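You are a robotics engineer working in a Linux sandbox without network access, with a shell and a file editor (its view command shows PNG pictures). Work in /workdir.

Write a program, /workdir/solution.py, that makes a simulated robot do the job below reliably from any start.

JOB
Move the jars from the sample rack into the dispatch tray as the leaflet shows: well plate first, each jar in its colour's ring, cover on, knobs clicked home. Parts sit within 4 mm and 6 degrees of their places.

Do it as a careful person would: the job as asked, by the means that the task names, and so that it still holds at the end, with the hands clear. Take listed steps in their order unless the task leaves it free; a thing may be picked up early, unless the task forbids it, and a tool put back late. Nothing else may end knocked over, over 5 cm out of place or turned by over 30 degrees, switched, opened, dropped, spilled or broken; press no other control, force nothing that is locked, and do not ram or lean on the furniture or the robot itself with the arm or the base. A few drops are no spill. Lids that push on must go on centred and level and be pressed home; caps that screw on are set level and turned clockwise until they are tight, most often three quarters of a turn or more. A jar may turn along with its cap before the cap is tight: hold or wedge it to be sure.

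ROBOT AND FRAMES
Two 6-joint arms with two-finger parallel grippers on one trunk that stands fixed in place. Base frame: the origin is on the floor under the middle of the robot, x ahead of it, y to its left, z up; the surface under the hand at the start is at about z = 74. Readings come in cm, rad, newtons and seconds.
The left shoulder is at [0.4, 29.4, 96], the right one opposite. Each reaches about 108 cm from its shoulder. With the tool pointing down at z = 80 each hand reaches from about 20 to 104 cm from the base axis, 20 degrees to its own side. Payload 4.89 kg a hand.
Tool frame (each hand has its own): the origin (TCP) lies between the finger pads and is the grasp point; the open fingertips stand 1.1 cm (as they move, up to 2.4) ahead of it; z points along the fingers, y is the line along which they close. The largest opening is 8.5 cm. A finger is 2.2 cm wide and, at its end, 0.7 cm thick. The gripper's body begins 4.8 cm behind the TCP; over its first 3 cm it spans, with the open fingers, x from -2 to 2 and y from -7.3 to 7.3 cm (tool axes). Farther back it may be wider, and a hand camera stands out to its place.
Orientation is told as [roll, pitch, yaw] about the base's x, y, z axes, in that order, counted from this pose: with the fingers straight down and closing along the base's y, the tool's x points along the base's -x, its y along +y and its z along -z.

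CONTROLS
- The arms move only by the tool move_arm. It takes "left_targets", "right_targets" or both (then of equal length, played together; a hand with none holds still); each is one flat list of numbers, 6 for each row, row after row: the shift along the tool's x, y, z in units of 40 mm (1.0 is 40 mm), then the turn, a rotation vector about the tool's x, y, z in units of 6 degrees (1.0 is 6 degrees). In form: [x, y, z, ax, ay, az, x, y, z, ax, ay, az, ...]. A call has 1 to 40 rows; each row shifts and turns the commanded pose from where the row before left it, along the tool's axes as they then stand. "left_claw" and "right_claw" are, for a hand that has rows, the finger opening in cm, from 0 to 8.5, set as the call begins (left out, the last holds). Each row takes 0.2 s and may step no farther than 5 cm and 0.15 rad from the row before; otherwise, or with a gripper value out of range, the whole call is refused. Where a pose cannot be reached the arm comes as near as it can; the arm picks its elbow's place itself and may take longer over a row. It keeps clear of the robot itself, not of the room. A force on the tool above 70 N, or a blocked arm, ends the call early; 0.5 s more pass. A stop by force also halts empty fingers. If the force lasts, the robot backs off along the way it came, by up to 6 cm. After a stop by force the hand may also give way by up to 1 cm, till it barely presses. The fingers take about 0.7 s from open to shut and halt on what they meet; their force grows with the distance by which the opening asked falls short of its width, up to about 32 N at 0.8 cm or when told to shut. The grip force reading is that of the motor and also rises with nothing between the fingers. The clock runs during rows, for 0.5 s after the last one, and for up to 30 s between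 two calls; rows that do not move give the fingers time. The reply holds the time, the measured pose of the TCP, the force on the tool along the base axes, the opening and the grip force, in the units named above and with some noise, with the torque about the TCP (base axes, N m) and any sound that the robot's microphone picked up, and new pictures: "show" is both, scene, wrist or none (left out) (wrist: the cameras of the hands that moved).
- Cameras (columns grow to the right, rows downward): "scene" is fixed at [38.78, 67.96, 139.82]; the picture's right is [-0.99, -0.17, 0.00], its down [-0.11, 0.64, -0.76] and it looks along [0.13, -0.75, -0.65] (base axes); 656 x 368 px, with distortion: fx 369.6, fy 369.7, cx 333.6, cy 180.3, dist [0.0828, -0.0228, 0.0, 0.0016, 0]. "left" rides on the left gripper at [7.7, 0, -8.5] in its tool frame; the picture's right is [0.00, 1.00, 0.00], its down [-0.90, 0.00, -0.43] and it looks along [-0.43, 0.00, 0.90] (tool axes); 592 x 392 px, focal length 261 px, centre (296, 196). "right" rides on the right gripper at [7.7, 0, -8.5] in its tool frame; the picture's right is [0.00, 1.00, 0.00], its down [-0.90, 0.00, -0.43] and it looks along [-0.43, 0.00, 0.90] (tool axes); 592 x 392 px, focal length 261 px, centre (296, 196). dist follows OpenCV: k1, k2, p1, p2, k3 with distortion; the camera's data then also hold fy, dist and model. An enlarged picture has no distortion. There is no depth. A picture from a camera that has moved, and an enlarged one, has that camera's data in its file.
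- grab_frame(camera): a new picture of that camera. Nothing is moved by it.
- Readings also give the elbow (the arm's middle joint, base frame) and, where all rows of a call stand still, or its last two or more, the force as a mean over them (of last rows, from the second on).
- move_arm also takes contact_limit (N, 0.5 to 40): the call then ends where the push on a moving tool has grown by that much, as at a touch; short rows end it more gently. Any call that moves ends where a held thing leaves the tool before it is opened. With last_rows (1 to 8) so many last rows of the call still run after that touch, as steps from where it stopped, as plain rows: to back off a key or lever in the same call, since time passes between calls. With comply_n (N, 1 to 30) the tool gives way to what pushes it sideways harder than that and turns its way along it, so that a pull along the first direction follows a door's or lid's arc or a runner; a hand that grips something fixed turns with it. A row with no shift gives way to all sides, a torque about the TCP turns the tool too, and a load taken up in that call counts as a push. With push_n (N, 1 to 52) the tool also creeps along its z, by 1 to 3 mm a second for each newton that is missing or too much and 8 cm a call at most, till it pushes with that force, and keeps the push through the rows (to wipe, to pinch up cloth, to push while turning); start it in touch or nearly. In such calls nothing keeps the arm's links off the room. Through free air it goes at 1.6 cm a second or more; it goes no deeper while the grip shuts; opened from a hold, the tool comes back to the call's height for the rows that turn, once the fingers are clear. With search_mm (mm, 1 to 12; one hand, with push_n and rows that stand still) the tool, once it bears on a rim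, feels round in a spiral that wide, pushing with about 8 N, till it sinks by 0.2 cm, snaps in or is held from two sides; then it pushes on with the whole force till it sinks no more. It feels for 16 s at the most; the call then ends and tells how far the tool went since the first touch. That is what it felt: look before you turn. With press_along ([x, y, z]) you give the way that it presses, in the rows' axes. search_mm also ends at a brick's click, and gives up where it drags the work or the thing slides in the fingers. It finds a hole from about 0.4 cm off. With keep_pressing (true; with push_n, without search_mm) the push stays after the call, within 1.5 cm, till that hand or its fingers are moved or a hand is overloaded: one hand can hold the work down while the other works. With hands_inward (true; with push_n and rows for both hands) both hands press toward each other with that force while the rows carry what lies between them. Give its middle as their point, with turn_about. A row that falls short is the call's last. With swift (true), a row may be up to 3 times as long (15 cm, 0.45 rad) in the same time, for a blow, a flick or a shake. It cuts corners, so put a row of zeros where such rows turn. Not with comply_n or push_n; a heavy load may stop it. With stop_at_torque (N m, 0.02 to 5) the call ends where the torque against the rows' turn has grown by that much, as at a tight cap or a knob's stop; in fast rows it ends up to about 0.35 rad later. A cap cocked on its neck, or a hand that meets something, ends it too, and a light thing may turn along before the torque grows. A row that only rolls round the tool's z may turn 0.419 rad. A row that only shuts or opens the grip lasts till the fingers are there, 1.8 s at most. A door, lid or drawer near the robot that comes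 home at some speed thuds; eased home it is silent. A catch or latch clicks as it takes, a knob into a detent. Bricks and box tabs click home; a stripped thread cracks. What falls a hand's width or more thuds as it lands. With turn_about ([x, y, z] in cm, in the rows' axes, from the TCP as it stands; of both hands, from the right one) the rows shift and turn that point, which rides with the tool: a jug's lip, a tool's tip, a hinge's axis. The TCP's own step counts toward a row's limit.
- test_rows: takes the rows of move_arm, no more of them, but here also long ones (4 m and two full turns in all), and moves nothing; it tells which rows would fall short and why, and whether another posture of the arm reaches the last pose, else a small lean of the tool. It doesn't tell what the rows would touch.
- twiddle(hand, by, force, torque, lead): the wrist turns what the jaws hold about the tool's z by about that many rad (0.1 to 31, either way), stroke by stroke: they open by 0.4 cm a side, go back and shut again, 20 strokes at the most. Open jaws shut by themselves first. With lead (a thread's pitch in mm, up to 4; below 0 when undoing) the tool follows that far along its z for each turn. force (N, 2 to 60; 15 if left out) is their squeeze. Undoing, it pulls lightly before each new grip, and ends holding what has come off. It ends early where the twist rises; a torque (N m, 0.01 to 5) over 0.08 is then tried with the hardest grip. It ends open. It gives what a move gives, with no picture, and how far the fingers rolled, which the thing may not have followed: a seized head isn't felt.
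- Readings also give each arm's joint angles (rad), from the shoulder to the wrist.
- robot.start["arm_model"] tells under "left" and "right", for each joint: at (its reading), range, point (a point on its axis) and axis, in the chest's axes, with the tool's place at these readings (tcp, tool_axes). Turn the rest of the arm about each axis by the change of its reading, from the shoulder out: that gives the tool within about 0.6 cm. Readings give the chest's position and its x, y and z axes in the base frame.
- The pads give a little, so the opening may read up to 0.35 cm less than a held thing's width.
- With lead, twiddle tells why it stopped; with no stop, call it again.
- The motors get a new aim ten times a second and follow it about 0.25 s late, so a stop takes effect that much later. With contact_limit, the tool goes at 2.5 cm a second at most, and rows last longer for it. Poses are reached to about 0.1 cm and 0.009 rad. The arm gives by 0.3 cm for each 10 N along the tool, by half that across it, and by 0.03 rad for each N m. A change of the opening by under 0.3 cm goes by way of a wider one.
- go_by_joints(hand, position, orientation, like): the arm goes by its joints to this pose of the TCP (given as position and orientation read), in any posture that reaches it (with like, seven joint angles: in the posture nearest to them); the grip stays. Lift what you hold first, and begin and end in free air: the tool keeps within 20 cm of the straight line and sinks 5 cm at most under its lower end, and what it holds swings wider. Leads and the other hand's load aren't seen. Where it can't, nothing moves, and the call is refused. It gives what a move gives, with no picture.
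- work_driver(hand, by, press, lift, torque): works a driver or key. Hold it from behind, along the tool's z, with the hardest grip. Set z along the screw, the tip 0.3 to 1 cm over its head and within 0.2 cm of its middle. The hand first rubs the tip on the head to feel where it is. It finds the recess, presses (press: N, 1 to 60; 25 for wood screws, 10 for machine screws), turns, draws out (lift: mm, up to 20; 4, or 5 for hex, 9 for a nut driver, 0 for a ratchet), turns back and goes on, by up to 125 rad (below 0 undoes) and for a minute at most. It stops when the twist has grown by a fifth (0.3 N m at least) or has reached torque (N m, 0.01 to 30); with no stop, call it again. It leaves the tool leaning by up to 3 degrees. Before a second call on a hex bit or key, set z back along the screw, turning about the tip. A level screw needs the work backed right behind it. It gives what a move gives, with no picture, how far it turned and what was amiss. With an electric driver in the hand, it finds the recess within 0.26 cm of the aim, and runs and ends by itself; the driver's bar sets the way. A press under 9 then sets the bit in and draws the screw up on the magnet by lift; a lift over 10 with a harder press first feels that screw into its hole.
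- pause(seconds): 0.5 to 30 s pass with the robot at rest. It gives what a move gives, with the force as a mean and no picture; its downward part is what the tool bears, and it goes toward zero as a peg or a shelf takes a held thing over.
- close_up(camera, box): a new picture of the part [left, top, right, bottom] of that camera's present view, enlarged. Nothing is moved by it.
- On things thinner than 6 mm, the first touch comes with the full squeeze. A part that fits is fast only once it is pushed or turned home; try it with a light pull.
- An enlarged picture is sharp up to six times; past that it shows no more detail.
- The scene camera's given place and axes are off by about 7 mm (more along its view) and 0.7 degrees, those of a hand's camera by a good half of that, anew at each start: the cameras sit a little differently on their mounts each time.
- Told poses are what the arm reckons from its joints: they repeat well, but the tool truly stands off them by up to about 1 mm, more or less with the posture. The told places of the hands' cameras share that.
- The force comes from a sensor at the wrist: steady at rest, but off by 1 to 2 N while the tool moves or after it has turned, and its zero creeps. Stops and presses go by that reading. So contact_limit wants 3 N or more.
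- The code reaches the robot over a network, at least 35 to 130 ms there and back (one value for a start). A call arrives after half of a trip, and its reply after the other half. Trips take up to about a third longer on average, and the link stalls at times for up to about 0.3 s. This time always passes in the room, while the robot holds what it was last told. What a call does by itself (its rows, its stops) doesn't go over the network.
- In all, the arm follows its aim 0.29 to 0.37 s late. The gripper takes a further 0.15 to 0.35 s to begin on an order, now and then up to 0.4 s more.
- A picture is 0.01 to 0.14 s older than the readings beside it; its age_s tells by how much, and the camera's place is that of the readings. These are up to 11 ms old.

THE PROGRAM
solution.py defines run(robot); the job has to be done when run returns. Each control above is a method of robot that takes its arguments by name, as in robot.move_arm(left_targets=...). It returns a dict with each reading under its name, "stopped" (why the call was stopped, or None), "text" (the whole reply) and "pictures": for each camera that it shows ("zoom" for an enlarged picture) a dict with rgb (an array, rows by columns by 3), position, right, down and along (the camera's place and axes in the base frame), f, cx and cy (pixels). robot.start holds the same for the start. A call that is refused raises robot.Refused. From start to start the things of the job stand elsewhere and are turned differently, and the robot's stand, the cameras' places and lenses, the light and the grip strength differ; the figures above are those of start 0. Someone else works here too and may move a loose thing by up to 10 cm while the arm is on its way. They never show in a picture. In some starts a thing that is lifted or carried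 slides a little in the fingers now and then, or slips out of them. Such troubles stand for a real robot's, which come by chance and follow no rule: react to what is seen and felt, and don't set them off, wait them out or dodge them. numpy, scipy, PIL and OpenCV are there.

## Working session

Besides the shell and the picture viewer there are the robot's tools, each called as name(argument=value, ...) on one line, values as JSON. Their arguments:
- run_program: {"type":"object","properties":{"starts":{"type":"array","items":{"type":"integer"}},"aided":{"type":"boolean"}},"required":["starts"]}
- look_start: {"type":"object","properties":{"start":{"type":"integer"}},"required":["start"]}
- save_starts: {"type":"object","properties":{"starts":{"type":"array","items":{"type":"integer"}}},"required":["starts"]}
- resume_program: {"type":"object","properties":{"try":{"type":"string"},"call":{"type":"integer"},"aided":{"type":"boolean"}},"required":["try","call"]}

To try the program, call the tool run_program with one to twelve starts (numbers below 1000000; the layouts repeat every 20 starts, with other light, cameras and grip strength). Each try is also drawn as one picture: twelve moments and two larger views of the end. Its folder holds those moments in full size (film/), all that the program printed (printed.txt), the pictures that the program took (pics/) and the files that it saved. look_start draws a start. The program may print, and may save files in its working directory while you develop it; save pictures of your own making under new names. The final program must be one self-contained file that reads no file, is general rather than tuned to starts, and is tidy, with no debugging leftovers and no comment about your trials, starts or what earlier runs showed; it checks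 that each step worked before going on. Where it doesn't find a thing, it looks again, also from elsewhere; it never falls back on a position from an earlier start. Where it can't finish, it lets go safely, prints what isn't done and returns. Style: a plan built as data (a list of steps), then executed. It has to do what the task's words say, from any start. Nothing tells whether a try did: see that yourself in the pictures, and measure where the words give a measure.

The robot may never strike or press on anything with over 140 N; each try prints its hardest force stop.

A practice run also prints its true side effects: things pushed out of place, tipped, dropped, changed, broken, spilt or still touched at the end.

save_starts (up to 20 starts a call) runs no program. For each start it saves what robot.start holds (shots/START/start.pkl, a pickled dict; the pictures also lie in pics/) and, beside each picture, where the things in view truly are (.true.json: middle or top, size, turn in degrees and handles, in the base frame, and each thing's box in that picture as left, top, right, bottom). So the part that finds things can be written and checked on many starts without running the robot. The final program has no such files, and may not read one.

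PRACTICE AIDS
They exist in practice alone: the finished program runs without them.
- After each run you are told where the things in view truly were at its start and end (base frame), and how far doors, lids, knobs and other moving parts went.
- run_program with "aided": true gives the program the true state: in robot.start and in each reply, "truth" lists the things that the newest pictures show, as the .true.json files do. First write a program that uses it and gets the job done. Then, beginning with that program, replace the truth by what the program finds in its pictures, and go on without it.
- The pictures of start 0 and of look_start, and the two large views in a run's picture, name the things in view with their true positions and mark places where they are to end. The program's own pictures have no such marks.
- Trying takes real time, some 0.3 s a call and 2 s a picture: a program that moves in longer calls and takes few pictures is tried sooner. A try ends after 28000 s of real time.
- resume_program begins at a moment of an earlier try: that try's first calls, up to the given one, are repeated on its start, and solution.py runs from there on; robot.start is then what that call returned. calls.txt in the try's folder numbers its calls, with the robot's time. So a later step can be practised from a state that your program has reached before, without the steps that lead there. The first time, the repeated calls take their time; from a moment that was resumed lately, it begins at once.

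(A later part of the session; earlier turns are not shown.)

```bash
cd /workdir && cat src/e_table.py src/f_job.py
```

```text
# ---------------------------------------------------------------- what stands on the table

@dataclass(eq=False)
class Thing:
    name: str
    shape: Shape
    pose: np.ndarray = None  # where it was last seen
    lost: bool = True        # it is not known to be there still
    fallen: bool = False     # it may lie any way up, and on top of other things
    home: np.ndarray = None  # where it last stood on the table
    packed: bool = False     # it is in its place in the tray, and moves with the tray

    def solids(self, pose=None):
        pose = self.pose if pose is None else pose
        return [solid._replace(pose=pose @ solid.pose) for solid in self.shape.solids]

    def landmarks(self, pose=None):
        points = self.shape.outline.top[:, :3]
        return placed(self.pose if pose is None else pose, points[::len(points) // 40])


class Sighting(NamedTuple):
    pose: np.ndarray
    merit: float


def freedom_of(shape, rise=0.0, tilt=0.0):
    """How far off, for fit(), a guess at a part's pose may be."""
    return [1, 1, rise, tilt, tilt, 0.1 * bool(shape.period)]


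class Table:
    """The things on the table, as the cameras last showed them."""

    def __init__(self):
        self.tray = Thing("dispatch tray", TRAY)
        self.plate = Thing("well plate", PLATE)
        self.cover = Thing("cover", COVER)
        self.rack = Thing("sample rack", RACK)
        self.leaflet = Thing("leaflet", LEAFLET)
        self.jars = {colour: Thing(f"{colour} jar", jar_shape(colour)) for colour in WELLS}
        self.knobs = [Thing("knob", KNOB), Thing("knob", KNOB)]
        self.small = [*self.jars.values(), *self.knobs]
        self.things = [self.leaflet, self.tray, self.plate, self.cover, self.rack, *self.small]
        self.cloth = np.zeros((0, 3))  # points that fill any heap of cloth
        self.footing = []  # places at which the table is known to bear things

    def solids(self, without=()):
        return [solid for thing in self.things if not thing.lost and thing not in without
                for solid in thing.solids()]

    def screens(self, hand, thing, tool):
        """The solids that can hide a thing from a hand's camera."""
        tall = [self.leaflet, *self.jars.values()]
        solids = [solid for other in tall if not other.lost and other not in (thing, hand.held)
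                  for solid in other.solids()]
        if hand.held not in (None, thing, self.cover):
            solids += hand.held.solids(tool @ hand.hold)
        return solids

    def room(self, balls, without):
        """For each pose's balls, their distance from each obstacle; cloth gives a little."""
        centres, radii = balls[..., :3], balls[..., 3]
        gaps = [solid.distance(centres) for solid in self.solids(without)]
        if not self.leaflet.lost:  # keep in front of its back, where the table ends
            gaps.append(self.leaflet.pose[0, 3] + LEAFLET_DEPTH - centres[..., 0])
        gaps.append(cKDTree(self.cloth).query(centres, distance_upper_bound=12)[0] + 0.7)
        return np.stack([(gap - radii).min(1) for gap in gaps], 1)

    def put(self, thing, pose):
        if thing is self.tray:
            for part in self.things:
                if part.packed:
                    part.pose = pose @ inverse(thing.pose) @ part.pose
        thing.pose, thing.lost = pose, False
        if standing(pose):
            thing.home = pose
            self.footing.extend(circle(3, 4, pose[:2, 3]))

    def sightings(self, view, thing, screens=()):
        """Where a picture shows things of this one's shape, and how surely."""
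        shape, found = thing.shape, []
        for pose in search(view, shape, 4 if thing in self.small else 2):
            support = 0.95
            if shape.outline:
                freedom = freedom_of(shape) if thing in self.small else freedom_of(shape, 1, 0.01)
                pose, support = fit(view, shape, pose, freedom, 0.5, screens)[:2]
            points = np.concatenate([at_height(patch.points, patch.height) for patch in shape.patches])
            shown = view.shows(placed(pose, points), screens).mean()
            certainty = support * colour_match(view, shape, pose, screens)
            if certainty > shape.certainty and shown > 0.6:
                slant = length(view.eye[:2] - pose[:2, 3]) / view.eye[2]
                found.append(Sighting(level(pose), certainty + 0.3 * shown - 0.15 * slant))
        return found

    def take_stock(self, views, things, screens=()):
        """Find these things where most of the pictures agree on; gives those that were found."""
        found = []
        for thing in things:
            hiding = [solid for other in self.things if other is not thing and not other.lost
                      and (other is self.leaflet or other.packed and thing in self.knobs)
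                      for solid in other.solids()]
            sightings = [sighting for view in views
                         for sighting in self.sightings(view, thing, [*screens, *hiding])]
            for other in (*self.knobs, self.jars["red"]) if thing in self.knobs else ():
                if other is not thing and not other.lost:
                    sightings = [one for one in sightings if apart(one.pose, other.pose) > 2]
            if sightings:
                self.put(thing, max(sightings, key=lambda one: one.merit + sum(
                    0.2 for other in sightings if apart(one.pose, other.pose) < 2)).pose)
                found.append(thing)
        return found

    def blobs(self, views, thing):
        """Places outside the other things at which the pictures agree on this one's colour."""
        points = np.stack([at_height(lattice((15, 110), (-55, 65), pitch=0.65), height)
                           for height in np.arange(1, 9, 0.65)])
        colour = thing.shape.skins[0].colour
        votes, voters = np.sum([prominence(view, colour, points) for view in views], axis=0)
        ratings = votes / np.maximum(voters + 0.5, 2.5)
        points, ratings = points[ratings > 0.3], ratings[ratings > 0.3]
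        for solid in self.solids([thing]):
            ratings *= ramp(solid.distance(points), -0.6, 0.6)
        for _ in range(3):
            if ratings.max(initial=0) > 0.3:
                spot = points[ratings.argmax()]
                ratings[length(points - spot) < 4] = 0
                yield spot

    def bare_spots(self, thing, near):
        """Places between the things where one could be set down, roomiest and nearest first."""
        spots = lattice((28, 72), (-30, 45), pitch=2)
        spots = spots[Delaunay(self.footing).find_simplex(spots) >= 0]
        balls = np.stack([at_height(at_height(spots, height), 0) for height in (1, 5, 10)], 1)
        room = self.room(balls, [thing]).min(1)
        order = np.argsort(0.05 * length(spots - near[:2, 3]) - np.minimum(room, 8))
        return [frame((*spots[index], 0)) for index in order if room[index] > 3]

    def carve_cloth(self, views, afresh=False):
        """Keep those points as cloth that no picture shows to be anything else."""
        points = lattice((15, 110), (-65, 65), (0.5, 14), pitch=1.1) if afresh else self.cloth
        votes = np.zeros(len(points))
        for view in views:
            cloth = cv2.morphologyEx(view.likeness("cloth"), cv2.MORPH_CLOSE, np.ones((7, 7)))
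            where = np.rint(view.pixels(points)).astype(int)
            inside = ((where >= 0) & (where < view.lens.size)).all(1)
            columns, rows = np.clip(where, 0, view.lens.size - 1).T
            seen = inside & (cv2.erode(view.unobstructed, np.ones((15, 15)))[rows, columns] > 0.5)
            kept = ~seen | (cloth[rows, columns] > 0.4)
            points, votes = points[kept], (votes + seen)[kept]
        self.cloth = points[votes >= afresh]


# ---------------------------------------------------------------- getting about and looking

SURVEY_HEIGHT = 34.0
SURVEY_TURNS = (0.0, 1.2, -1.2)
SURVEY_PLACES = {"left": [(40, 28), (62, 30), (76, 20), (58, 2), (36, 0)],
                 "right": [(38, -16), (60, -14), (81, -15)]}
PICTURE_AIMS = np.array([(0.5, 0.36), (0.5, 0.2), (0.3, 0.28), (0.7, 0.28), (0.5, 0.48)])
CALIBRATION_STATIONS = [(12, 26, 0), (0, 26, 0), (0, 9.5, 0), (0, 9.5, np.pi), (0, 26, np.pi)]


def crowding(room):
    """A cost that grows as obstacles come near."""
    return np.exp(-np.clip(room, -3, 20) / 0.7).sum(1)


def headroom(balls):
    """For each pose's balls, their height over the table."""
    return (balls[..., 2] - balls[..., 3]).min(1)


class Worker:
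    """Both hands at the table: moving among the things, and finding them."""

    def __init__(self, robot):
        self.table = Table()
        self.left, self.right = self.hands = Hand(robot, "left"), Hand(robot, "right")
        self.overviews = {}  # each hand's latest pictures of its side of the table

    def other(self, hand):
        return self.right if hand is self.left else self.left

    def nearest(self, thing):
        """The hand that is best placed to look for a thing."""
        return min((hand for hand in self.hands if hand.calibrated),
                   key=lambda hand: max(hand.distance(thing.pose), 62) + 8 * hand.parked)

    def effort(self, hand, poses):
        """A cost for going to each pose and standing there; infinite if it is out of reach."""
        now, then = hand.posture(hand.aim[None]), hand.posture(poses)
        cost = (0.1 * np.abs(then.spin - now.spin) + 0.04 * np.abs(then.spin)
                + 0.3 * length(poses[:, :3, 2] - hand.aim[:3, 2]) + 0.5 * ramp(then.slack, 3, 0)
                + 1.5 * length(poses[:, :2, 2]))
        return np.where(then.slack > 0, cost, np.inf)

    def route(self, hand, goal):
        """Up, across and down to the goal, as low as clears everything on the way."""
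        def along(way):
            return np.concatenate([way[:1], *(hand.line(*leg, 1.5) for leg in zip(way, way[1:]))])

        def room(way):
            poses = along(way)
            balls = hand.balls(poses, hand.width, with_load=True)
            gaps = np.minimum(self.table.room(balls, [hand.held]).min(1), headroom(balls))
            return np.where(hand.posture(poses).slack > -0.6, gaps, -np.inf)

        def ways_up(pose):
            yield 0, [pose]
            for rise, back in ((3, 0), (7, 0), (12, 0), (20, 0), (30, 0), (7, 15), (14, 25)):
                way = [pose, raised(pose, rise)]
                if back:
                    way.append(frame(back * hand.inward(pose) + 6 * UP) @ way[-1])
                gaps = room(way)
                if gaps.min() > min(gaps[0] - 0.3, 0.2) or gaps[0] < 0.2 < gaps[-1]:
                    yield rise + 2 * back, way[1:]

        def across(start, end):
            poses = along([start, end])
            if hand.posture(poses).slack.min() > 0:
                return []
            middle = poses[len(poses) // 2]
            return [frame(-8 * hand.inward(middle)) @ middle]  # round the shoulder

        best, most = None, 0.3
        for (_, out), (_, back) in sorted(product(ways_up(hand.aim), ways_up(goal)),
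                                          key=lambda pair: pair[0][0] + pair[1][0]):
            bend = across(out[-1], back[-1])
            gap = room([out[-1], *bend, back[-1]]).min()
            if gap > most:
                best, most = [*out, *bend, *back[::-1], goal], gap
            if gap > 1.5:
                break
        if best is None:
            raise Trouble(f"the {hand.side} hand has no clear way")
        return best

    def park(self, hand):
        if not hand.parked:
            hand.move(*self.route(hand, hand.rest))

    def travel(self, hand, goal):
        self.park(self.other(hand))
        hand.move(*self.route(hand, goal))

    def viewpoints(self, hand, thing, landmarks, heights, earlier):
        """Clear poses that aim the camera at landmarks, best first, and how many of them each shows."""
        middle = landmarks.mean(0)
        aims = hand.lens.rays(hand.lens.size * PICTURE_AIMS)
        poses, costs = [], []
        for turn, tilt, aim, height in product(range(12), (0, -0.35, 0.3), range(len(aims)), heights):
            yaw = heading(hand.aim @ FINGERS_DOWN) + turn * np.pi / 6
            tool = frame(yaw=yaw, pitch=tilt) @ FINGERS_DOWN
            camera = tool @ CAMERA_MOUNT
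            ray = camera[:3, :3] @ aims[aim]
            tool[:3, 3] = middle + ray * height / ray[2] - camera[:3, 3]
            novelty = min((length(unit(middle - view.eye) - ray) for view in earlier), default=0)
            poses.append(tool)
            costs.append(0.03 * aim + 0.01 * height - 2.5 * novelty)
        poses = np.array(poses)
        costs = costs + self.effort(hand, poses)
        for index in np.argsort(costs)[:np.isfinite(costs).sum()]:
            balls = hand.balls(poses[index, None], hand.width, with_load=True)
            if self.table.room(balls, [hand.held]).min() > 3 and balls[..., 2].min() > 8:
                screens = self.table.screens(hand, thing, poses[index])
                yield poses[index], hand.sight(poses[index]).shows(landmarks, screens).mean()

    def face(self, hand, thing, landmarks, heights, earlier=()):
        """Go where the camera sees the landmarks well, from another side than the earlier views."""
        best, most = None, 0.3
        for pose, shown in self.viewpoints(hand, thing, landmarks, heights, earlier):
            if shown > most + 0.03:
                best, most = pose, shown
            if most > 0.85:
                break
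        if best is None:
            raise Trouble(f"the {hand.side} hand cannot get a view of the {thing.name}")
        self.travel(hand, best)

    def look_at(self, hand, thing, heights=(24, 32), earlier=()):
        self.face(hand, thing, thing.landmarks(), heights, earlier)
        return hand.look()

    def overview(self, hand, turn=0.0):
        """Pictures of a hand's side of the table, from above everything on it."""
        views = []
        for place in SURVEY_PLACES[hand.side]:
            self.travel(hand, frame((*place, SURVEY_HEIGHT), turn) @ FINGERS_DOWN)
            views.append(hand.look())
        self.overviews[hand] = views
        return views

    def survey(self, hands, wanted, turns=SURVEY_TURNS):
        """Look over the table, from other sides too, till the wanted things are found."""
        for turn in turns:
            views = [view for hand in hands for view in self.overview(hand, turn)]
            loose = [thing for thing in self.table.things
                     if thing in wanted or not thing.packed
                     and thing not in (self.table.leaflet, self.left.held, self.right.held)]
            found = self.table.take_stock(views, loose)
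            self.table.carve_cloth(sum(self.overviews.values(), []), afresh=True)
            wanted = [thing for thing in wanted if thing not in found]
            if not wanted:
                return views
        raise Trouble("not found: " + ", ".join(thing.name for thing in wanted))

    def find(self, hand, thing):
        """Look for a thing round its last place, and failing that all over the table."""
        thing.lost = True
        if thing.pose is not None:
            thing.pose = level(thing.pose)
            view = self.look_at(hand, thing, (30,) if thing in self.table.small else (40, 32))
            if self.table.take_stock([view], [thing], self.table.screens(hand, thing, view.tool)):
                return
        helpers = [self.other(hand)] * (self.other(hand).calibrated and not hand.held)
        thing.fallen = bool(thing.shape.grip)
        self.survey([hand, *helpers], [thing], SURVEY_TURNS[:1] if thing.fallen else SURVEY_TURNS)
        thing.fallen = False

    def places_of(self, thing):
        """Spots where a small thing's colour shows: round its last place, then all over the table."""
        if thing.pose is not None:
            hand, views = self.nearest(thing), []
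            for _ in range(3):
                self.face(hand, thing, at_height(thing.pose[None, :2, 3], 4), (30,), views)
                views.append(hand.look())
            yield from self.table.blobs(views, thing)
        views = [view for hand in self.hands if hand.calibrated for view in self.overview(hand)]
        yield from self.table.blobs(views, thing)

    def find_fallen(self, thing):
        """Find a small thing whichever way it lies, by looking at it closely from several sides."""
        margin = 1 + 2 * thing.shape.solids[0].half[2]
        for spot in self.places_of(thing):
            thing.pose = frame(spot)
            hand, views = self.nearest(thing), []
            for _ in range(4):
                self.face(hand, thing, spot[None] + UP, (20, 27), views)
                views.append(hand.zoom(spot[None], margin))
            pose, share = attitude(views, thing.shape, spot)
            if share > 0.7:
                return self.table.put(thing, pose)
        raise Trouble(f"not found: {thing.name}")

    def find_leaning(self, thing):
        """Find a flat part that may have come to rest on other things."""
        hand, views = self.nearest(thing), []
        thing.pose = level(thing.pose)
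        for _ in range(4):
            views.append(self.look_at(hand, thing, (38, 32), views))
            result = leaning_fit(views[-1], thing.shape)
            if result and result.support > 0.72 and result.shown > 0.7:
                return self.table.put(thing, result.pose)
        self.find(hand, thing)

    def measure(self, hand, view, thing, freedom=None, guess=None):
        """A thing's exact pose if the picture shows it about where expected, else None."""
        shape, screens = thing.shape, self.table.screens(hand, thing, view.tool)
        freedom = freedom_of(shape) if freedom is None else freedom
        result = best_fit(view, shape, thing.pose if guess is None else guess, freedom, screens)
        if result.support < 0.7 or result.doubt((0, 0, 0)) > 0.1:
            return None
        if colour_match(view, shape, result.pose, screens) < 0.7:
            return None
        return result.pose

    def calibration_poses(self, hand):
        """Poses over the plate: a half turn apart, both near and far, and one to the side."""
        plate, offers = self.table.plate, []
        roomward = hand.inward(plate.pose) * (1 if hand.distance(plate.pose) > 55 else -1)
        for shift, yaw in product((0, 4, 8, 12, 16), np.radians(range(0, 360, 15))):
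            pivot = plate.pose[:3, 3] + shift * roomward
            poses = np.array([frame(pivot + aside * roomward + height * UP, yaw + turn) @ FINGERS_DOWN
                              for aside, height, turn in CALIBRATION_STATIONS])
            posture = hand.posture(poses)
            if posture.slack.min() > 0.5 and self.table.room(hand.balls(poses, hand.width), []).min() > 2:
                shown = min(hand.sight(pose).shows(plate.landmarks()).mean() for pose in poses)
                turning = np.abs(np.diff([*hand.posture(hand.aim[None]).spin, *posture.spin])).sum()
                offers.append((shown - 0.01 * shift - 0.02 * turning, poses))
        if not offers:
            raise Trouble(f"the {hand.side} hand cannot get views of the well plate")
        return max(offers, key=lambda offer: offer[0])[1]

    def calibrate(self, hand):
        """Learn from the plate's rings how the camera sits on its mount."""
        plate, shots = self.table.plate, []
        rings = at_height(np.array([*WELLS.values()]), PLATE_TOP)
        for pose in self.calibration_poses(hand):
            self.travel(hand, pose)
            view = hand.zoom(plate.landmarks(), 2.0)
            result = fit(view, PLATE, plate.pose, freedom_of(PLATE, 1, 0.05), 0.35)
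            for guess in search(view, PLATE, base=plate.pose[2, 3]) if result.support < 0.9 else []:
                result = fit(view, PLATE, guess, freedom_of(PLATE, 1, 0.05), 0.35)
            if result.support < 0.75 or result.shown < 0.4:
                plate.lost = True
                raise Trouble("the well plate is no longer where it was")
            centres = placed(result.pose, rings)
            shots.append((view, view.pixels(centres), view.shows(centres)))

        def misfit(unknown):
            centres = placed(plate.pose @ frame((*unknown[6:8], 0), unknown[8]), rings)
            errors = []
            for view, pixels, shown in shots:
                sight = Sight(view.lens, view.tool @ CAMERA_MOUNT @ motion(unknown), None, None)
                errors.append((sight.pixels(centres) - pixels)[shown] * sight.pixel_size(centres))
            return np.concatenate(errors).ravel()

        solution = least_squares(misfit, np.zeros(9), x_scale="jac")
        if solution.fun.std() > 0.06:
            plate.lost = True
            raise Trouble(f"the {hand.side} camera's views of the well plate disagree")
        hand.mount_error, hand.calibrated = motion(solution.x), True
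        plate.pose = plate.pose @ frame((*solution.x[6:8], 0), solution.x[8])
```

```bash
cd /workdir && cat src/g_job.py src/h_plan.py
```

```text
# ---------------------------------------------------------------- taking and placing

DETOUR = 6.0  # the cost of setting a thing down and taking it anew
STEEPEST = np.radians(54)  # that the hand leans to set a thing down


def grasp_at(grip, yaw, tilt):
    """The tool's pose in the frame of the part that it holds."""
    corner = grip.depth * np.cos(tilt) + 1.1 * abs(np.sin(tilt))
    pads = frame((0, 0, max(grip.height, corner + 0.25)), yaw, tilt)
    return pads @ FINGERS_DOWN @ frame((0, 0, grip.depth - fingertip(grip.width)))


def resting(shape, hold):
    """The table's pose in the tool's frame once a held part is down, as upright as it can be put."""
    back, axis = -hold[2, :3], hold[1, :3]
    excess = np.copysign(max(np.arccos(np.clip(back[2], -1, 1)) - STEEPEST, 0), axis @ np.cross(UP, back))
    ground = motion(np.r_[0, 0, 0, excess * axis])
    return hold @ ground @ frame(UP * (shape.solids[0].points() @ ground[:3, 2]).min())


class Seat(NamedTuple):
    """Where a thing is to end: at an offset from the tray, or from the plate in it."""
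    base: Thing
    offset: tuple
    entry: float  # the height over it at which the thing begins to go in

    @property
    def pose(self):
        return self.base.pose @ frame(self.offset)


class Handler(Worker):
    """Taking things up and putting them in their places."""

    def best_of(self, hand, poses, opening, without, costs=0.0):
        """The roomiest and easiest of these poses to come down to, and its cost."""
        costs = costs + self.effort(hand, poses)
        costs[hand.posture(raised(poses, 9)).slack < 0] = np.inf
        if apart(hand.aim, poses[0]) < 7:  # once there, turn only for a clear gain
            costs += [not close(hand.aim, pose, np.inf, 0.15) for pose in poses]
        usable = np.isfinite(costs)
        if not usable.any():
            return poses[0], np.inf
        there, above = (hand.balls(raised(poses[usable], rise), opening) for rise in (0, 4))
        room = np.minimum(self.table.room(there, without), self.table.room(above, without))
        clear = (room.min(1) > 0.05) & (headroom(there) > 0)
        costs[usable] += np.where(clear, 2 * crowding(room), np.inf)
        return poses[costs.argmin()], costs.min()

    def grasp_for(self, hand, thing):
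        grip = thing.shape.grip
        poses = [thing.pose @ grasp_at(grip, yaw, tilt) for tilt in grip.tilts for yaw in grip.yaws]
        return self.best_of(hand, np.array(poses), grip.opening, [thing])

    def rescue_for(self, hand, thing):
        """A grasp of a small thing that lies anyhow, from as near to its top as may be."""
        grip, tilted = thing.shape.grip, lean(thing.pose)
        poses, costs = [], []
        for slope, side, yaw in product(grip.tilts, (-1, 1), grip.yaws):
            tilt, depth = side * (tilted + slope), grip.depth
            if np.sin(tilted) > 0.4:
                depth = (grip.width / 2 - 0.25 - 1.1 * abs(np.sin(slope))) / np.cos(slope)
            height = grip.height if tilted < 2.3 else 0.6
            for share in (1, 0.5):
                pose = thing.pose @ grasp_at(grip._replace(height=height, depth=share * depth), yaw, tilt)
                if pose[2, 2] < -0.75 and abs(pose[2, 1]) < 0.3:
                    poses.append(pose)
                    costs.append(2.2 * max(abs(wrapped(tilt)) - STEEPEST, 0) + 3 * abs(pose[2, 1]) - share)
        return self.best_of(hand, np.array(poses), grip.opening, [thing], np.array(costs))

    def delivery_for(self, hand, thing, hold, seat):
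        yaws = np.arange(0, 2 * np.pi - 0.01, thing.shape.period or np.radians(5))
        poses = np.array([seat @ frame(yaw=yaw) @ inverse(hold) for yaw in yaws])
        beneath = [self.table.tray] * (thing not in self.table.jars.values())
        return self.best_of(hand, poses, thing.shape.grip.opening, [thing, *beneath])

    def approach(self, hand, thing):
        """Go over a thing and see exactly where it is; gives the pose in which to grasp it."""
        table, grip = self.table, thing.shape.grip
        for _ in range(5):
            if thing.lost:
                self.find(hand, thing)
            planned, cost = self.grasp_for(hand, thing)
            if cost == np.inf:
                break
            rise = max(grip.depth + 3, 9.5 - planned[2, 3])
            self.travel(hand, raised(planned, rise))
            view = hand.look()
            if thing in table.small:
                thing.lost = True
                nearby = [other for other in table.small if other.pose is not None
                          and not other.packed and apart(other.pose, thing.pose) < 18]
                table.take_stock([view], sorted(nearby, key=lambda other: other is not thing))
                pose = None if thing.lost else self.measure(
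                    hand, hand.zoom(thing.landmarks(), 1.0), thing, freedom_of(thing.shape, 0.5))
            else:
                freedom = None if thing.pose[2, 3] == 0 else freedom_of(thing.shape, 0.5, 0.05)
                pose = self.measure(hand, view, thing, freedom)
            if pose is None:
                thing.lost = True
                continue
            table.put(thing, pose)
            table.carve_cloth([view])
            grasp, cost = self.grasp_for(hand, thing)
            if cost < np.inf and close(planned, grasp, 2, 0.3):
                hand.move(raised(grasp, rise), frame((grip.depth + 1) * pose[:3, 2]) @ grasp, stride=2)
                return grasp
        thing.fallen = True
        raise Trouble(f"the {thing.name} could not be approached")

    def pick(self, hand, thing):
        hand.set_opening(thing.shape.grip.opening)
        if hand.feel_to(self.approach(hand, thing)) > 0.4:
            raise Trouble(f"the fingers met something above the {thing.name}")
        view = self.close_view(hand, thing, thing.pose)
        result = fit(view, thing.shape, thing.pose, freedom_of(thing.shape, 0.2), 0.3)
        if result.support < 0.65 or not close(result.pose, thing.pose, 0.5, 0.1):
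            thing.lost = True
            raise Trouble(f"the {thing.name} is no longer between the fingers")
        thing.pose = result.pose
        self.lift(hand, thing)

    def lift(self, hand, thing):
        grip = thing.shape.grip
        hand.set_opening(grip.width - 1.2)
        if not -0.6 < hand.width - grip.width < 0.3:
            raise Trouble(f"the fingers did not close on the {thing.name}")
        hand.held, hand.hold, thing.packed = thing, inverse(hand.pose) @ thing.pose, False
        hand.hold[1, 3], hand.snapped = 0, False
        hand.move(raised(hand.aim, 2.5), stride=1)

    def close_view(self, hand, thing, pose):
        return hand.zoom(thing.landmarks(pose), 1.0) if thing in self.table.small else hand.look()

    def check_grip(self, hand):
        """See how the held thing sits in the fingers now."""
        thing, guess = hand.held, hand.pose @ hand.hold
        view = self.close_view(hand, thing, guess)
        tilt = 0.02 if thing in self.table.knobs else 0.1
        posts = self.table.tray.solids()[1:]
        result = best_fit(view, thing.shape, guess, freedom_of(thing.shape, 1, tilt), posts)
        if result.support < 0.7:
            raise Trouble(f"the {thing.name} is not seen in the fingers")
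        hand.hold = inverse(view.tool) @ result.pose

    def let_go(self, hand):
        thing = hand.held
        pose = hand.pose @ hand.hold
        self.table.put(thing, level(pose, pose[2, 3]))
        hand.held = None
        hand.set_opening(thing.shape.grip.opening)
        hand.move(raised(hand.aim, 5), stride=1.5)

    def set_down(self, hand):
        """Put the held thing on the table: a small one on a bare spot, a large one where it was."""
        thing = hand.held
        spots = self.table.bare_spots(thing, hand.pose) if thing in self.table.small else [thing.home]
        for spot in spots:
            goal, cost = self.delivery_for(hand, thing, resting(thing.shape, hand.hold), spot)
            if cost < DETOUR or cost < np.inf and spot is spots[-1]:
                self.travel(hand, raised(goal, 3))
                hand.feel_to(raised(goal, -0.4), 4)
                return self.let_go(hand)
        raise Trouble(f"there is no room to set the {thing.name} down")

    def stand_up(self, thing):
        """Take a small thing from where it has fallen and put it on the table, more upright."""
        offers = [(*self.rescue_for(hand, thing), hand) for hand in self.hands if hand.calibrated]
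        grasp, cost, hand = min(offers, key=lambda offer: offer[1] + 1.5 * offer[2].parked)
        if cost == np.inf:
            raise Trouble(f"neither hand can get at the fallen {thing.name}")
        hand.set_opening(thing.shape.grip.opening)
        self.travel(hand, raised(grasp, 4.5))
        if hand.feel_to(grasp, 4) > 0.8:
            raise Trouble(f"the fingers met something above the {thing.name}")
        self.lift(hand, thing)
        self.set_down(hand)

    def retrieve(self, thing):
        """Find a thing that has fallen, and see to it that it can be taken in the usual way."""
        for _ in range(4):
            thing.lost = True
            if thing in self.table.small:
                self.find_fallen(thing)
            else:
                self.find_leaning(thing)
            if thing not in self.table.small or standing(thing.pose):
                thing.fallen = False
                return
            self.stand_up(thing)
        raise Trouble(f"the {thing.name} could not be stood up")

    def fetch(self, thing, seat):
        """Take a thing in a hand that can bring it to its seat, by way of the table if need be."""
        def cost(hand):
            grasp, taking = self.grasp_for(hand, thing)
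            placing = self.delivery_for(hand, thing, inverse(grasp) @ thing.pose, seat.pose)[1]
            return taking + min(placing, DETOUR) + 0.4 * hand.parked

        hands = [hand for hand in self.hands if hand.calibrated]
        for _ in range(3):
            if thing.fallen:
                self.retrieve(thing)
            elif thing.lost:
                self.find(self.nearest(thing), thing)
            hand = min(hands, key=cost)
            self.pick(hand, thing)
            if self.delivery_for(hand, thing, hand.hold, seat.pose)[1] < DETOUR:
                return hand
            self.set_down(hand)
        raise Trouble(f"neither hand can bring the {thing.name} to its place")

    def locate_tray(self, hand):
        """Measure the tray's pose, and that of the plate in it, from where they show well."""
        tray, plate = self.table.tray, self.table.plate
        for _ in range(3):
            if tray.lost:
                self.find(hand, tray)
            view = self.look_at(hand, tray)
            pose = self.measure(hand, view, tray)
            if pose is not None:
                self.table.put(tray, pose)
                pose = self.measure(hand, view, plate) if plate.packed else None
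                plate.pose = plate.pose if pose is None else pose
                return view
            tray.lost = True
        raise Trouble("the dispatch tray could not be measured")

    def tray_in_place(self, hand, view, part):
        """Tell whether the tray, or the plate in it, is still where it was, and refine its pose."""
        screens = self.table.screens(hand, part, view.tool)
        result = fit(view, part.shape, part.pose, [0.05, 0.05, 0, 0, 0, 0.004], 0.3, screens)
        if result.support > 0.7:
            part.pose = result.pose
        return result.support > 0.7

    def line_up(self, hand, seat):
        """Bring the held thing over its seat; gives the tool's pose with it seated."""
        def goal():
            pose, cost = self.delivery_for(hand, thing, hand.hold, seat.pose)
            if cost == np.inf:
                raise Trouble(f"the {hand.side} hand cannot bring the {thing.name} to its place")
            return pose

        thing, rise = hand.held, POST_TOP + 2 - seat.pose[2, 3]
        aside = frame((-5 * (thing is self.table.plate), 0, 0))  # to see past the plate
        for _ in range(4):
            planned = goal()
            self.travel(hand, raised(planned, rise) @ aside)
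            if not self.tray_in_place(hand, hand.look(), seat.base):
                self.locate_tray(hand)
                continue
            self.check_grip(hand)
            if close(planned, goal(), 1.5, 0.3):
                return goal()
        raise Trouble(f"the {thing.name} could not be lined up")

    def shortfall(self, hand, seat):
        """How far the held thing is seen to be above its seat."""
        self.check_grip(hand)
        return (hand.pose @ hand.hold)[2, 3] - seat[2, 3]

    def insert(self, thing, seat):
        """Take a thing and let it down into its seat."""
        hand = self.fetch(thing, seat)
        goal = self.line_up(hand, seat)
        hand.move(raised(goal, hand.pose[2, 3] - goal[2, 3]), raised(goal, seat.entry + 0.6), stride=2)
        if hand.feel_to(raised(goal, -0.3), 6) > 0.45 or self.shortfall(hand, seat.pose) > 0.25:
            hand.press(8, search=4)
            if self.shortfall(hand, seat.pose) > 0.3:
                raise Trouble(f"the {thing.name} did not go home")
        if thing in self.table.knobs:
            hand.click_home()
        self.let_go(hand)
        self.confirm(hand, thing, seat)

    def confirm(self, hand, thing, seat):
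        """Make sure that a thing has stayed in its seat."""
        view = hand.look() if thing in self.table.small else self.locate_tray(hand)
        pose = self.measure(hand, view, thing, guess=level(thing.pose, seat.pose[2, 3]))
        if not self.tray_in_place(hand, view, seat.base):
            self.locate_tray(hand)
        if pose is None or apart(pose, seat.pose) > 0.35:
            raise Trouble(f"the {thing.name} is not seen in its place")
        thing.pose, thing.packed = pose, True


# ---------------------------------------------------------------- the steps

class Job(Handler):
    """The steps of the packing; each raises Trouble unless it sees that it has worked."""

    def get_ready(self):
        table, hand = self.table, self.left
        for each in self.hands:
            each.move(raised(each.aim, max(SURVEY_HEIGHT - each.aim[2, 3], 0)))
        self.survey([hand], [table.leaflet, table.tray, table.plate])
        self.calibrate(hand)
        self.overviews[hand] = [hand.develop(view.picture, view.fingers) for view in self.overviews[hand]]
        table.take_stock(self.overviews[hand], [thing for thing in table.things if thing is not table.plate])

    def seat_plate(self):
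        self.locate_tray(self.left)
        self.insert(self.table.plate, Seat(self.table.tray, (0, 0, TRAY_FLOOR), POST_TOP - TRAY_FLOOR))

    def find_the_rest(self):
        if not self.right.calibrated:
            self.calibrate(self.right)
        self.survey([self.right], [thing for thing in self.table.small if thing.lost])

    def seat_jar(self, colour):
        self.insert(self.table.jars[colour], Seat(self.table.plate, (*WELLS[colour], 0), PLATE_TOP))

    def seat_cover(self):
        self.locate_tray(self.left)
        self.insert(self.table.cover, Seat(self.table.tray, (0, 0, POST_SHOULDER), POST_TOP - POST_SHOULDER))

    def seat_knob(self, end):
        height = POST_SHOULDER + COVER_SHEET
        knob = next(knob for knob in self.table.knobs if not knob.packed)
        self.insert(knob, Seat(self.table.tray, (end * POST_X, 0, height), POST_TOP - height))

    def free_hands(self):
        for hand in self.hands:
            if hand.held:
                self.set_down(hand)

    def stand_clear(self):
        for hand in self.hands:
            self.park(hand)


# ---------------------------------------------------------------- the plan

class Step(NamedTuple):
    title: str
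    action: Callable
    arguments: tuple = ()


PLAN = [
    Step("find the tray and the well plate", Job.get_ready),
    Step("set the well plate into the tray", Job.seat_plate),
    Step("find the jars and the knobs", Job.find_the_rest),
    *[Step(f"set the {colour} jar into its ring", Job.seat_jar, (colour,)) for colour in WELLS],
    Step("put the cover on", Job.seat_cover),
    Step("click the first knob home", Job.seat_knob, (-1,)),
    Step("click the second knob home", Job.seat_knob, (1,)),
    Step("take the hands away", Job.stand_clear),
]
ATTEMPTS = 3


def carry_out(step, job, robot):
    """Try a step, with empty hands each time, till it works; tells whether it did."""
    for _ in range(ATTEMPTS):
        try:
            job.free_hands()
            step.action(job, *step.arguments)
            return True
        except (Trouble, robot.Refused) as trouble:
            print(f"While trying to {step.title}: {trouble}.")
    return False


def run(robot):
    job = Job(robot)
    for index, step in enumerate(PLAN):
        if not carry_out(step, job, robot):
            carry_out(PLAN[-1], job, robot)
            print("Not done: " + "; ".join(step.title for step in PLAN[index:-1]) + ".")
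            return
    print("The tray is packed.")
```

```bash
cd /workdir && cat dev/tail.py dev/x1.py dev/x2.py dev/ed.py dev/lib.py dev/lg.sh; ls runs; nproc
```

```text
# ---- debugging tail (development only)
import pickle as _pk, time as _time, traceback as _tb, functools as _ft
np.set_printoptions(precision=3, suppress=True, linewidth=200)
_run = run
_LOG = open("log.txt", "w")
def _p(*a):
    _LOG.write(" ".join(str(x) for x in a) + "\n"); _LOG.flush()
_print = print
def print(*a):
    _p("PRINT", *a); _print(*[str(x)[:110] for x in a])
def _ps(T):
    if T is None: return None
    if T[2, 2] < -0.2: T = T @ FINGERS_DOWN
    return "[%.2f %.2f %.2f | r%.1f p%.1f y%.1f]" % (*T[:3, 3], *Rotation.from_matrix(T[:3, :3]).as_euler("xyz", degrees=True))
def _fmt(x):
    if isinstance(x, Hand): return x.side
    if isinstance(x, Thing): return x.name
    if isinstance(x, Fit): return "Fit(%s sup %.2f shown %.2f doubt %.3f)" % (_ps(x.pose), x.support, x.shown, x.doubt((0, 0, 0)))
    if isinstance(x, np.ndarray) and x.shape == (4, 4): return _ps(x)
    if isinstance(x, (float, np.floating)): return "%.2f" % x
    if isinstance(x, View): return "view#%s" % x.picture.get("n")
    if isinstance(x, (Shape, Solid, Job, Table, Seat)) or callable(x): return ""
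    if isinstance(x, (list, tuple)): return "(" + ",".join(s for s in map(_fmt, x) if s) + ")"
    return str(x)[:80]
_depth = [0]
def _trace(cls, name, both=False):
    if not hasattr(cls, name): return
    f = getattr(cls, name)
    def g(*a, **k):
        if both: _p("  " * _depth[0] + ">", name, _fmt(a))
        _depth[0] += 1
        try:
            r = f(*a, **k)
        except Trouble as e:
            _depth[0] -= 1; _p("  " * _depth[0] + "!", name, e); raise
        _depth[0] -= 1
        if not both or r is not None: _p("  " * _depth[0] + "<", name, "" if both else _fmt(a), "->", _fmt(r))
        if name == "calibrate": _p("   mount", step_between(np.eye(4), a[1].mount_error), _ps(a[0].table.plate.pose))
        if name == "check_grip": _p("   hold", a[1].hold[:3, 3], a[1].hold[:3, 2], "width", a[1].width)
        if name == "take_stock":
            for t in r: _p("      ", t.name, _ps(t.pose), _R.err(t))
        return r
    setattr(cls, name, g)
for _n in "survey find calibrate pick check_grip locate_tray line_up let_go fetch insert look_at set_down stand_up retrieve find_fallen find_leaning lower press_home verify seated approach confirm shortfall".split(): _trace(Job, _n, True)
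for _n in "grasp_for rescue_for".split(): _trace(Job, _n)
_trace(Table, "take_stock", True)
_fit = fit
def fit(*a, **k):
    r = _fit(*a, **k)
    if _tb.extract_stack()[-2].name not in ("sightings", "<genexpr>"): _p("  " * _depth[0] + "  fit", _fmt(a[0]), _fmt(r), "moved", step_between(a[2], r.pose))
    return r
_best = best_fit
def best_fit(*a, **k):
    r = _best(*a, **k)
    _p("  " * _depth[0] + "  bestfit", _fmt(a[0]), _fmt(r), "moved", step_between(a[2], r.pose))
    return r
_att = attitude
def attitude(*a):
    r = _att(*a); _p("  " * _depth[0] + "  attitude", _fmt(a[0]), a[2], "-> middle", placed(r[0], a[1].solids[0].pose[:3, 3]), "axis", r[0][:3, 2], "lean %.0f share %.2f" % (np.degrees(lean(r[0])), r[1])); return r
def _state(job):
    return dict(things=[(t.pose, t.lost, t.packed) for t in job.table.things], hands=[dict({k: v for k, v in vars(h).items() if k not in ("robot", "held", "lens")}, held=h.held and job.table.things.index(h.held)) for h in job.hands])
def _resume(robot, folder, call):
    rec = _pk.load(open("/workdir/runs/%s/rec.pkl" % folder, "rb"))
    robot.start = dict(robot.start, pictures=rec["start"]["pictures"], arm_model=rec["start"]["arm_model"]); robot.n = call
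    job = Job(robot); st = rec["states"][call]
    for t, x in zip(job.table.things, st["things"]): t.pose, t.lost, t.packed = x
    for h, x in zip(job.hands, st["hands"]):
        vars(h).update(x); h.held = None if x["held"] is None else job.table.things[x["held"]]
    job.table.cloth = rec["cloth"]
    for t in job.table.things:
        if not t.lost: job.table.put(t, t.pose)
    return job
class _Robot:
    def __init__(s, robot):
        s.r = robot; s.start = robot.start; s.Refused = robot.Refused; s.truth = robot.start.get("truth"); s.n = 0; s.pics = []; s.job = None; s.states = {}
    def err(s, t):
        if not s.truth: return ""
        key = t.name.split()[0]
        c = [np.r_[x["centre"][:2], x["foot_top_z"][0] - 74] - t.pose[:3, 3] for x in s.truth if key in x["name"] and "foot_top_z" in x]
        return "truth-est %s" % min(c, key=length) if c else ""
    def __getattr__(s, name):
        def call(**k):
            s.states[s.n] = _state(s.job)
            r = getattr(s.r, name)(**k); s.n += 1
            side = "left" if "left_targets" in k or k.get("camera") == "left" else "right"
            if name == "move_arm":
                extra = [l for l in r["text"].split("\n") if not l.startswith(("left_", "right_", "chest", "time_s", "left joints", "right joints", "stopped in"))]
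                _p("  " * _depth[0] + "  #%d t%.1f" % (s.n, r["time_s"]), side, len(k[side + "_targets"]) // 6, {a: b for a, b in k.items() if "targets" not in a and "along" not in a} or "", r[side + "_position"], r[side + "_orientation"], "F", r[side + "_force"], "w", r[side + "_gripper_width"], r[side + "_gripper_force"], "STOP " + r["stopped"].split(";")[0] if r["stopped"] else "", extra or "")
            if r.get("truth"):
                old = s.truth; s.truth = r["truth"]
                for x in s.truth:
                    if not any(x["name"] == y["name"] and length(np.subtract(x["centre"], y["centre"])) < 0.05 and x.get("tilt") == y.get("tilt") for y in old):
                        rel = ""
                        if name == "move_arm":
                            T = frame(r[side + "_position"], *r[side + "_orientation"][::-1]) @ FINGERS_DOWN
                            rel = placed(inverse(T), x["centre"]).round(2)
                        _p("  " * _depth[0] + "      TRUE", x["name"], x["centre"], "yaw", x.get("yaw"), "tilt", x.get("tilt"), "in tool", rel)
            for p in r["pictures"].values():
                p["n"] = s.n
                h = getattr(s.job, side)
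                s.pics.append(dict({a: b for a, b in p.items() if a != "rgb"}, png=cv2.imencode(".png", p["rgb"], [cv2.IMWRITE_PNG_COMPRESSION, 1])[1], side=side, kind=name, truth=s.truth, width=h.width, held=h.held and h.held.name, hold=h.hold,
                                   things=[(t.name, t.pose, t.lost, t.packed) for t in s.job.table.things], by=[f.name for f in _tb.extract_stack() if f.name != "g"][-7:-1]))
            return r
        return call
_carry = carry_out
def carry_out(step, job, robot):
    _p("==", step.title); return _carry(step, job, robot)
_init = Job.__init__
def _init2(s, robot):
    _R.job = s; _init(s, robot)
Job.__init__ = _init2
def run(robot):
    global _R
    _R = _Robot(robot)
    try:
        _run(_R)
    except Exception:
        _p(_tb.format_exc()); _print(_tb.format_exc()[-900:])
    finally:
        _pk.dump(dict(pics=_R.pics, states={**_R.states, _R.n: _state(_R.job)}, start=_R.start, cloth=_R.job.table.cloth, cal={h.side: (h.mount_error, 74.0) for h in _R.job.hands}), open("rec.pkl", "wb"))
        _print("cpu %.0f s, %d pictures" % (_time.process_time(), len(_R.pics)))
def _run(robot):
    job = _resume(robot, "012_start8", 202)
    for step in PLAN[11:]:
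        if not carry_out(step, job, robot): return
def _drop(job, thing, where, pitch, yaw=0.0):
    h = job.right
    job.pick(h, thing)
    job.travel(h, frame((*where[:2], 18), yaw, pitch) @ FINGERS_DOWN)
    h.move(frame(where, yaw, pitch) @ FINGERS_DOWN)
    job.table.put(thing, level(h.pose @ h.hold)); h.held = None
    h.set_opening(7); h.move(raised(h.aim, 8)); h.look()
def _run(robot):
    job = _resume(robot, "016_start20", 60); T = job.table; J = T.jars
    _drop(job, J["red"], (83, -27, 8), -0.9, 0.5)
    _drop(job, J["pink"], (58, -17, 11), -0.9, -0.5)
    _drop(job, J["black"], (45, 2, 12), -0.9, 0.6)
    _drop(job, J["green"], (40, -30, 14), 0, 0)
    _drop(job, J["yellow"], (70.5, -17.5, 14), 0, 0)
    _drop(job, T.knobs[0], (32, -18, 12), 0, 0)
    _drop(job, T.knobs[1], (46, -14, 12), -0.8, 0)
    for turn in (0, 1.2): job.overview(job.right, turn)
def sub(f,a,b):
    import glob
    f=glob.glob('/workdir/src/'+f+'*')[0] if '/' not in f else f
    s=open(f).read(); assert s.count(a)==1,(f,a,s.count(a)); open(f,'w').write(s.replace(a,b))
def cut(f,a,b,new):
    import glob
    f=glob.glob('/workdir/src/'+f+'*')[0]; s=open(f).read(); i=s.index(a); j=s.index(b,i) if b else len(s)
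    open(f,'w').write(s[:i]+new+s[j:])
import sys,glob,json,pickle,time
sys.path.insert(0,'/workdir/dev')
from mont import mont
import types
S=types.ModuleType('S');sys.modules['S']=S
exec(compile(''.join(open(f).read() for f in sorted(glob.glob('/workdir/src/*.py'))),'sol','exec'),S.__dict__)
from S import *
np.set_printoptions(precision=3,suppress=True,linewidth=160)
def mkview(pic,m=np.zeros(6),opening=8.5,white=None,table=74.):
    told=raised(camera_pose(pic),-table)
    return View(pic,told@motion(m),told@inverse(CAMERA_MOUNT),finger_balls(opening),white)
def truth_poses(things):
    out={}
    for t in things:
        n=t['name']
        if 'yaw' not in t: continue
        T=frame((*t['centre'][:2],t['foot_top_z'][0]-74),np.radians(t['yaw']))
        k={'dispatch tray':'tray','well plate':'plate','jar cover':'cover','sample rack':'rack','leaflet':'leaflet','press knob':'knob'}.get(n,n.split()[0])
        if k=='leaflet': T=T@frame((0,-9.65,0))
        out.setdefault(k,[]).append(T)
    return out
def bgr(v): return (v.rgb*v.white).clip(0,255).astype(np.uint8)[...,::-1].copy()
def load_rec(path):
    r=pickle.load(open(path+'/rec.pkl','rb'))
    for p in r['pics']: p['rgb']=cv2.imdecode(p['png'],cv2.IMREAD_COLOR)
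    return r
def draw_fit(v,shape,pose,img=None,col=(0,0,255),scale=1):
    img=bgr(v) if img is None else img
    if scale!=1 and img.shape[1]==v.lens.size[0]: img=cv2.resize(img,None,fx=scale,fy=scale,interpolation=cv2.INTER_CUBIC)
    pts=silhouette(v,shape.outline,pose)[0] if shape.outline else placed(pose,np.concatenate([at_height(p.points,p.height) for p in shape.patches]))
    for x,y in (v.pixels(pts)+0.5)*scale-0.5:
        if 0<=x<img.shape[1]-1 and 0<=y<img.shape[0]-1: img[int(round(y)),int(round(x))]=col
    return img
class FakeRobot:
    def __init__(s,start): s.start=start
def job_at(rec,call=None):
    job=Job(FakeRobot(rec['start'])); st=rec['states'][call or max(rec['states'])]
    for t,x in zip(job.table.things,st['things']): t.pose,t.lost,t.packed=x
    for h,x in zip(job.hands,st['hands']):
        vars(h).update(x); h.held=None if x['held'] is None else job.table.things[x['held']]
    job.table.cloth=rec['cloth']; return job
def view_of(rec,n):
    p=[p for p in rec['pics'] if p['n']==n][0]
    white=None
    if p['kind']=='close_up': white=rec['states'][n]['hands'][p['side']=='right']['white']
    return mkview(p,step_between(np.eye(4),rec['cal'][p['side']][0]),p['width'],white)
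def show_fit(v,shape,pose,scale=2,win=0.3):
    img=cv2.resize(bgr(v),None,fx=scale,fy=scale,interpolation=cv2.INTER_CUBIC)
    pts,ac=silhouette(v,shape.outline,pose); sh=v.shows(pts)
    tol=max(1.2*v.pixel_size(pts),0.05)
    off,st=edge_offsets(v,pts,ac,shape.outline.contrast,max(win,2.2*tol))
    for (x,y),o,s,k in zip((v.pixels(pts)+0.5)*scale-0.5,off,st,sh):
        if k: cv2.circle(img,(int(round(x)),int(round(y))),1,(0,255,0) if abs(o)<tol and s>0.12 else (0,0,255) if s>0.12 else (255,0,0),-1)
    return img,off,st,sh
# usage: lg.sh run pattern before after [nth]
f=/workdir/runs/$1/log.txt
grep -vE "truth-est|^ +(leaflet|sample rack|cover|knob|[a-z]+ jar) \[" $f | sed -E 's/^ +/ /' > /tmp/lg.txt
n=$(grep -nE "$2" /tmp/lg.txt | sed -n "${5:-1}p" | cut -d: -f1)
s=$((n-$3)); [ $s -lt 1 ] && s=1
sed -n "${s},$((n+$4))p" /tmp/lg.txt | cut -c1-${W:-190}
002_start0
003_start0
006_start4
007_start4
008_start4
009_start3
009_start4
010_start4
011_start3
011_start4
011_start5
011_start6
012_start10
012_start8
013_start8
014_start8
015_start8
016_start1
016_start12
016_start2
016_start20
016_start7
016_start9
017_start20
018_start20
2
```

View /workdir/start0/pics/000_scene.png

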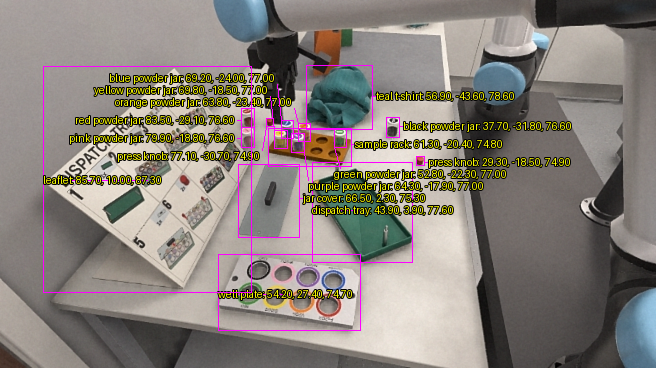

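```bash
cd /workdir && ls runs/016_start20 runs/018_start20 | head -40; cat dev/t2.py; cat dev/mont.py
```

```text
runs/016_start20:
calls.txt
film
film.png
log.txt
pics
printed.txt
rec.pkl
solution.py

runs/018_start20:
calls.txt
film
film.png
log.txt
pics
printed.txt
rec.pkl
solution.py
"""offline planning check with true places, no vision"""
from lib import *
from multiprocessing import Pool
def send(s,poses,**o):
    s.pose=s.aim=poses[-1]; s.robot.t+=0.2*len(poses)+0.8
    sl=s.posture(np.array(poses)).slack.min(); s.robot.slack=min(s.robot.slack,sl)
    if s.side+'_claw' in o: s.width=o[s.side+'_claw']
    return dict(stopped=None,text='')
Hand.send=send
def world(i):
    s=pickle.load(open(f'/workdir/shots/{i}/start.pkl','rb')); r=FakeRobot(s); r.t=0; r.slack=9
    job=Job(r); T=job.table
    th=sum((json.load(open(f'/workdir/shots/{i}/pics/000_{c}.true.json'))['things'] for c in ('scene','left','right')),[])
    tr=truth_poses(th)
    for k,t in dict(tray=T.tray,plate=T.plate,cover=T.cover,rack=T.rack,leaflet=T.leaflet,**T.jars).items():
        if k in tr: T.put(t,tr[k][0])
    ks=[]
    for p in tr.get('knob',[]):
        if all(apart(p,q)>1 for q in ks): ks.append(p)
    for k,p in zip(T.knobs,ks): T.put(k,p)
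    c=[t for t in th if 'shirt' in t['name']][0]
    pts=lattice((-12,12),(-12,12),(0.5,14),pitch=1.1); pts=pts[length(pts/[12,12,14])<1]
    T.cloth=pts+[*c['centre'][:2],0]
    for h in job.hands: h.calibrated=True; h.aim=h.pose=h.rest
    return job
def pick(s,hand,thing):
    g=thing.shape.grip; hand.set_opening(g.opening)
    p,c=s.grasp_for(hand,thing)
    if c==np.inf: raise Trouble('cannot get at')
    s.travel(hand,raised(p,max(g.depth+3,9.5-p[2,3]))); hand.move(p)
    room=s.table.room(hand.balls(p[None],g.opening),[thing]).min()
    hand.width=g.width; hand.held,hand.hold=thing,inverse(p)@thing.pose; hand.move(raised(p,2.5))
    s.note+=' %s t%.0f c%.1f r%.1f'%(hand.side[0],180-np.degrees(lean(p)),c,room)
Job.pick=pick
def one(i):
    job=world(i); T=job.table; out=[]; t0=time.process_time()
    todo=[(T.plate,Seat(T.tray,(0,0,.7),6.5))]+[(T.jars[c],Seat(T.plate,(*WELLS[c],0),1.4)) for c in WELLS]+[(T.cover,Seat(T.tray,(0,0,5.9),1.3))]+[(k,Seat(T.tray,(e*POST_X,0,6.3),1)) for k,e in zip(T.knobs,(-1,1))]
    for thing,seat in todo:
        job.note=''
        try:
            if thing.lost: raise Trouble('unseen')
            h=job.fetch(thing,seat); g,c=job.delivery_for(h,thing,h.hold,seat.pose)
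            job.travel(h,raised(g,POST_TOP+2-seat.pose[2,3])); h.move(g); job.let_go(h)
            if c>1.5 or len(job.note)>18 or ' t0 c0' not in job.note: out.append('%s:%s d%.1f'%(thing.name.split()[0],job.note,c))
        except Trouble as e:
            if str(e)!='unseen': out.append('%s:%s FAIL %s'%(thing.name,job.note,e))
            for h in job.hands: h.held=None; h.aim=h.pose=h.rest
        T.put(thing,seat.pose); thing.packed=True
    return '%d t%.0f cpu%.0f slack %.1f | '%(i,job.left.robot.t,time.process_time()-t0,job.left.robot.slack)+' | '.join(out)
if __name__=='__main__':
    for l in Pool(4).map(one,range(int(sys.argv[1]),int(sys.argv[2]))): print(l)
import cv2,numpy as np,sys
def mont(files,cols,out,scale=1.0,labels=None):
    ims=[cv2.imread(f) if isinstance(f,str) else f for f in files]
    if scale!=1: ims=[cv2.resize(i,None,fx=scale,fy=scale,interpolation=cv2.INTER_AREA if scale<1 else cv2.INTER_CUBIC) for i in ims]
    h=max(i.shape[0] for i in ims);w=max(i.shape[1] for i in ims)
    rows=(len(ims)+cols-1)//cols
    M=np.zeros((rows*h,cols*w,3),np.uint8)
    for k,i in enumerate(ims):
        i=i.copy()
        if i.ndim==2: i=np.dstack([i]*3)
        if labels: 
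            cv2.putText(i,str(labels[k]),(4,18),0,0.6,(0,0,0),3);cv2.putText(i,str(labels[k]),(4,18),0,0.6,(0,255,255),1)
        M[k//cols*h:k//cols*h+i.shape[0],k%cols*w:k%cols*w+i.shape[1]]=i
    cv2.imwrite(out,M)
if __name__=="__main__":
    mont(sys.argv[4:],int(sys.argv[2]),sys.argv[1],float(sys.argv[3]),[f[-28:] for f in sys.argv[4:]])
```

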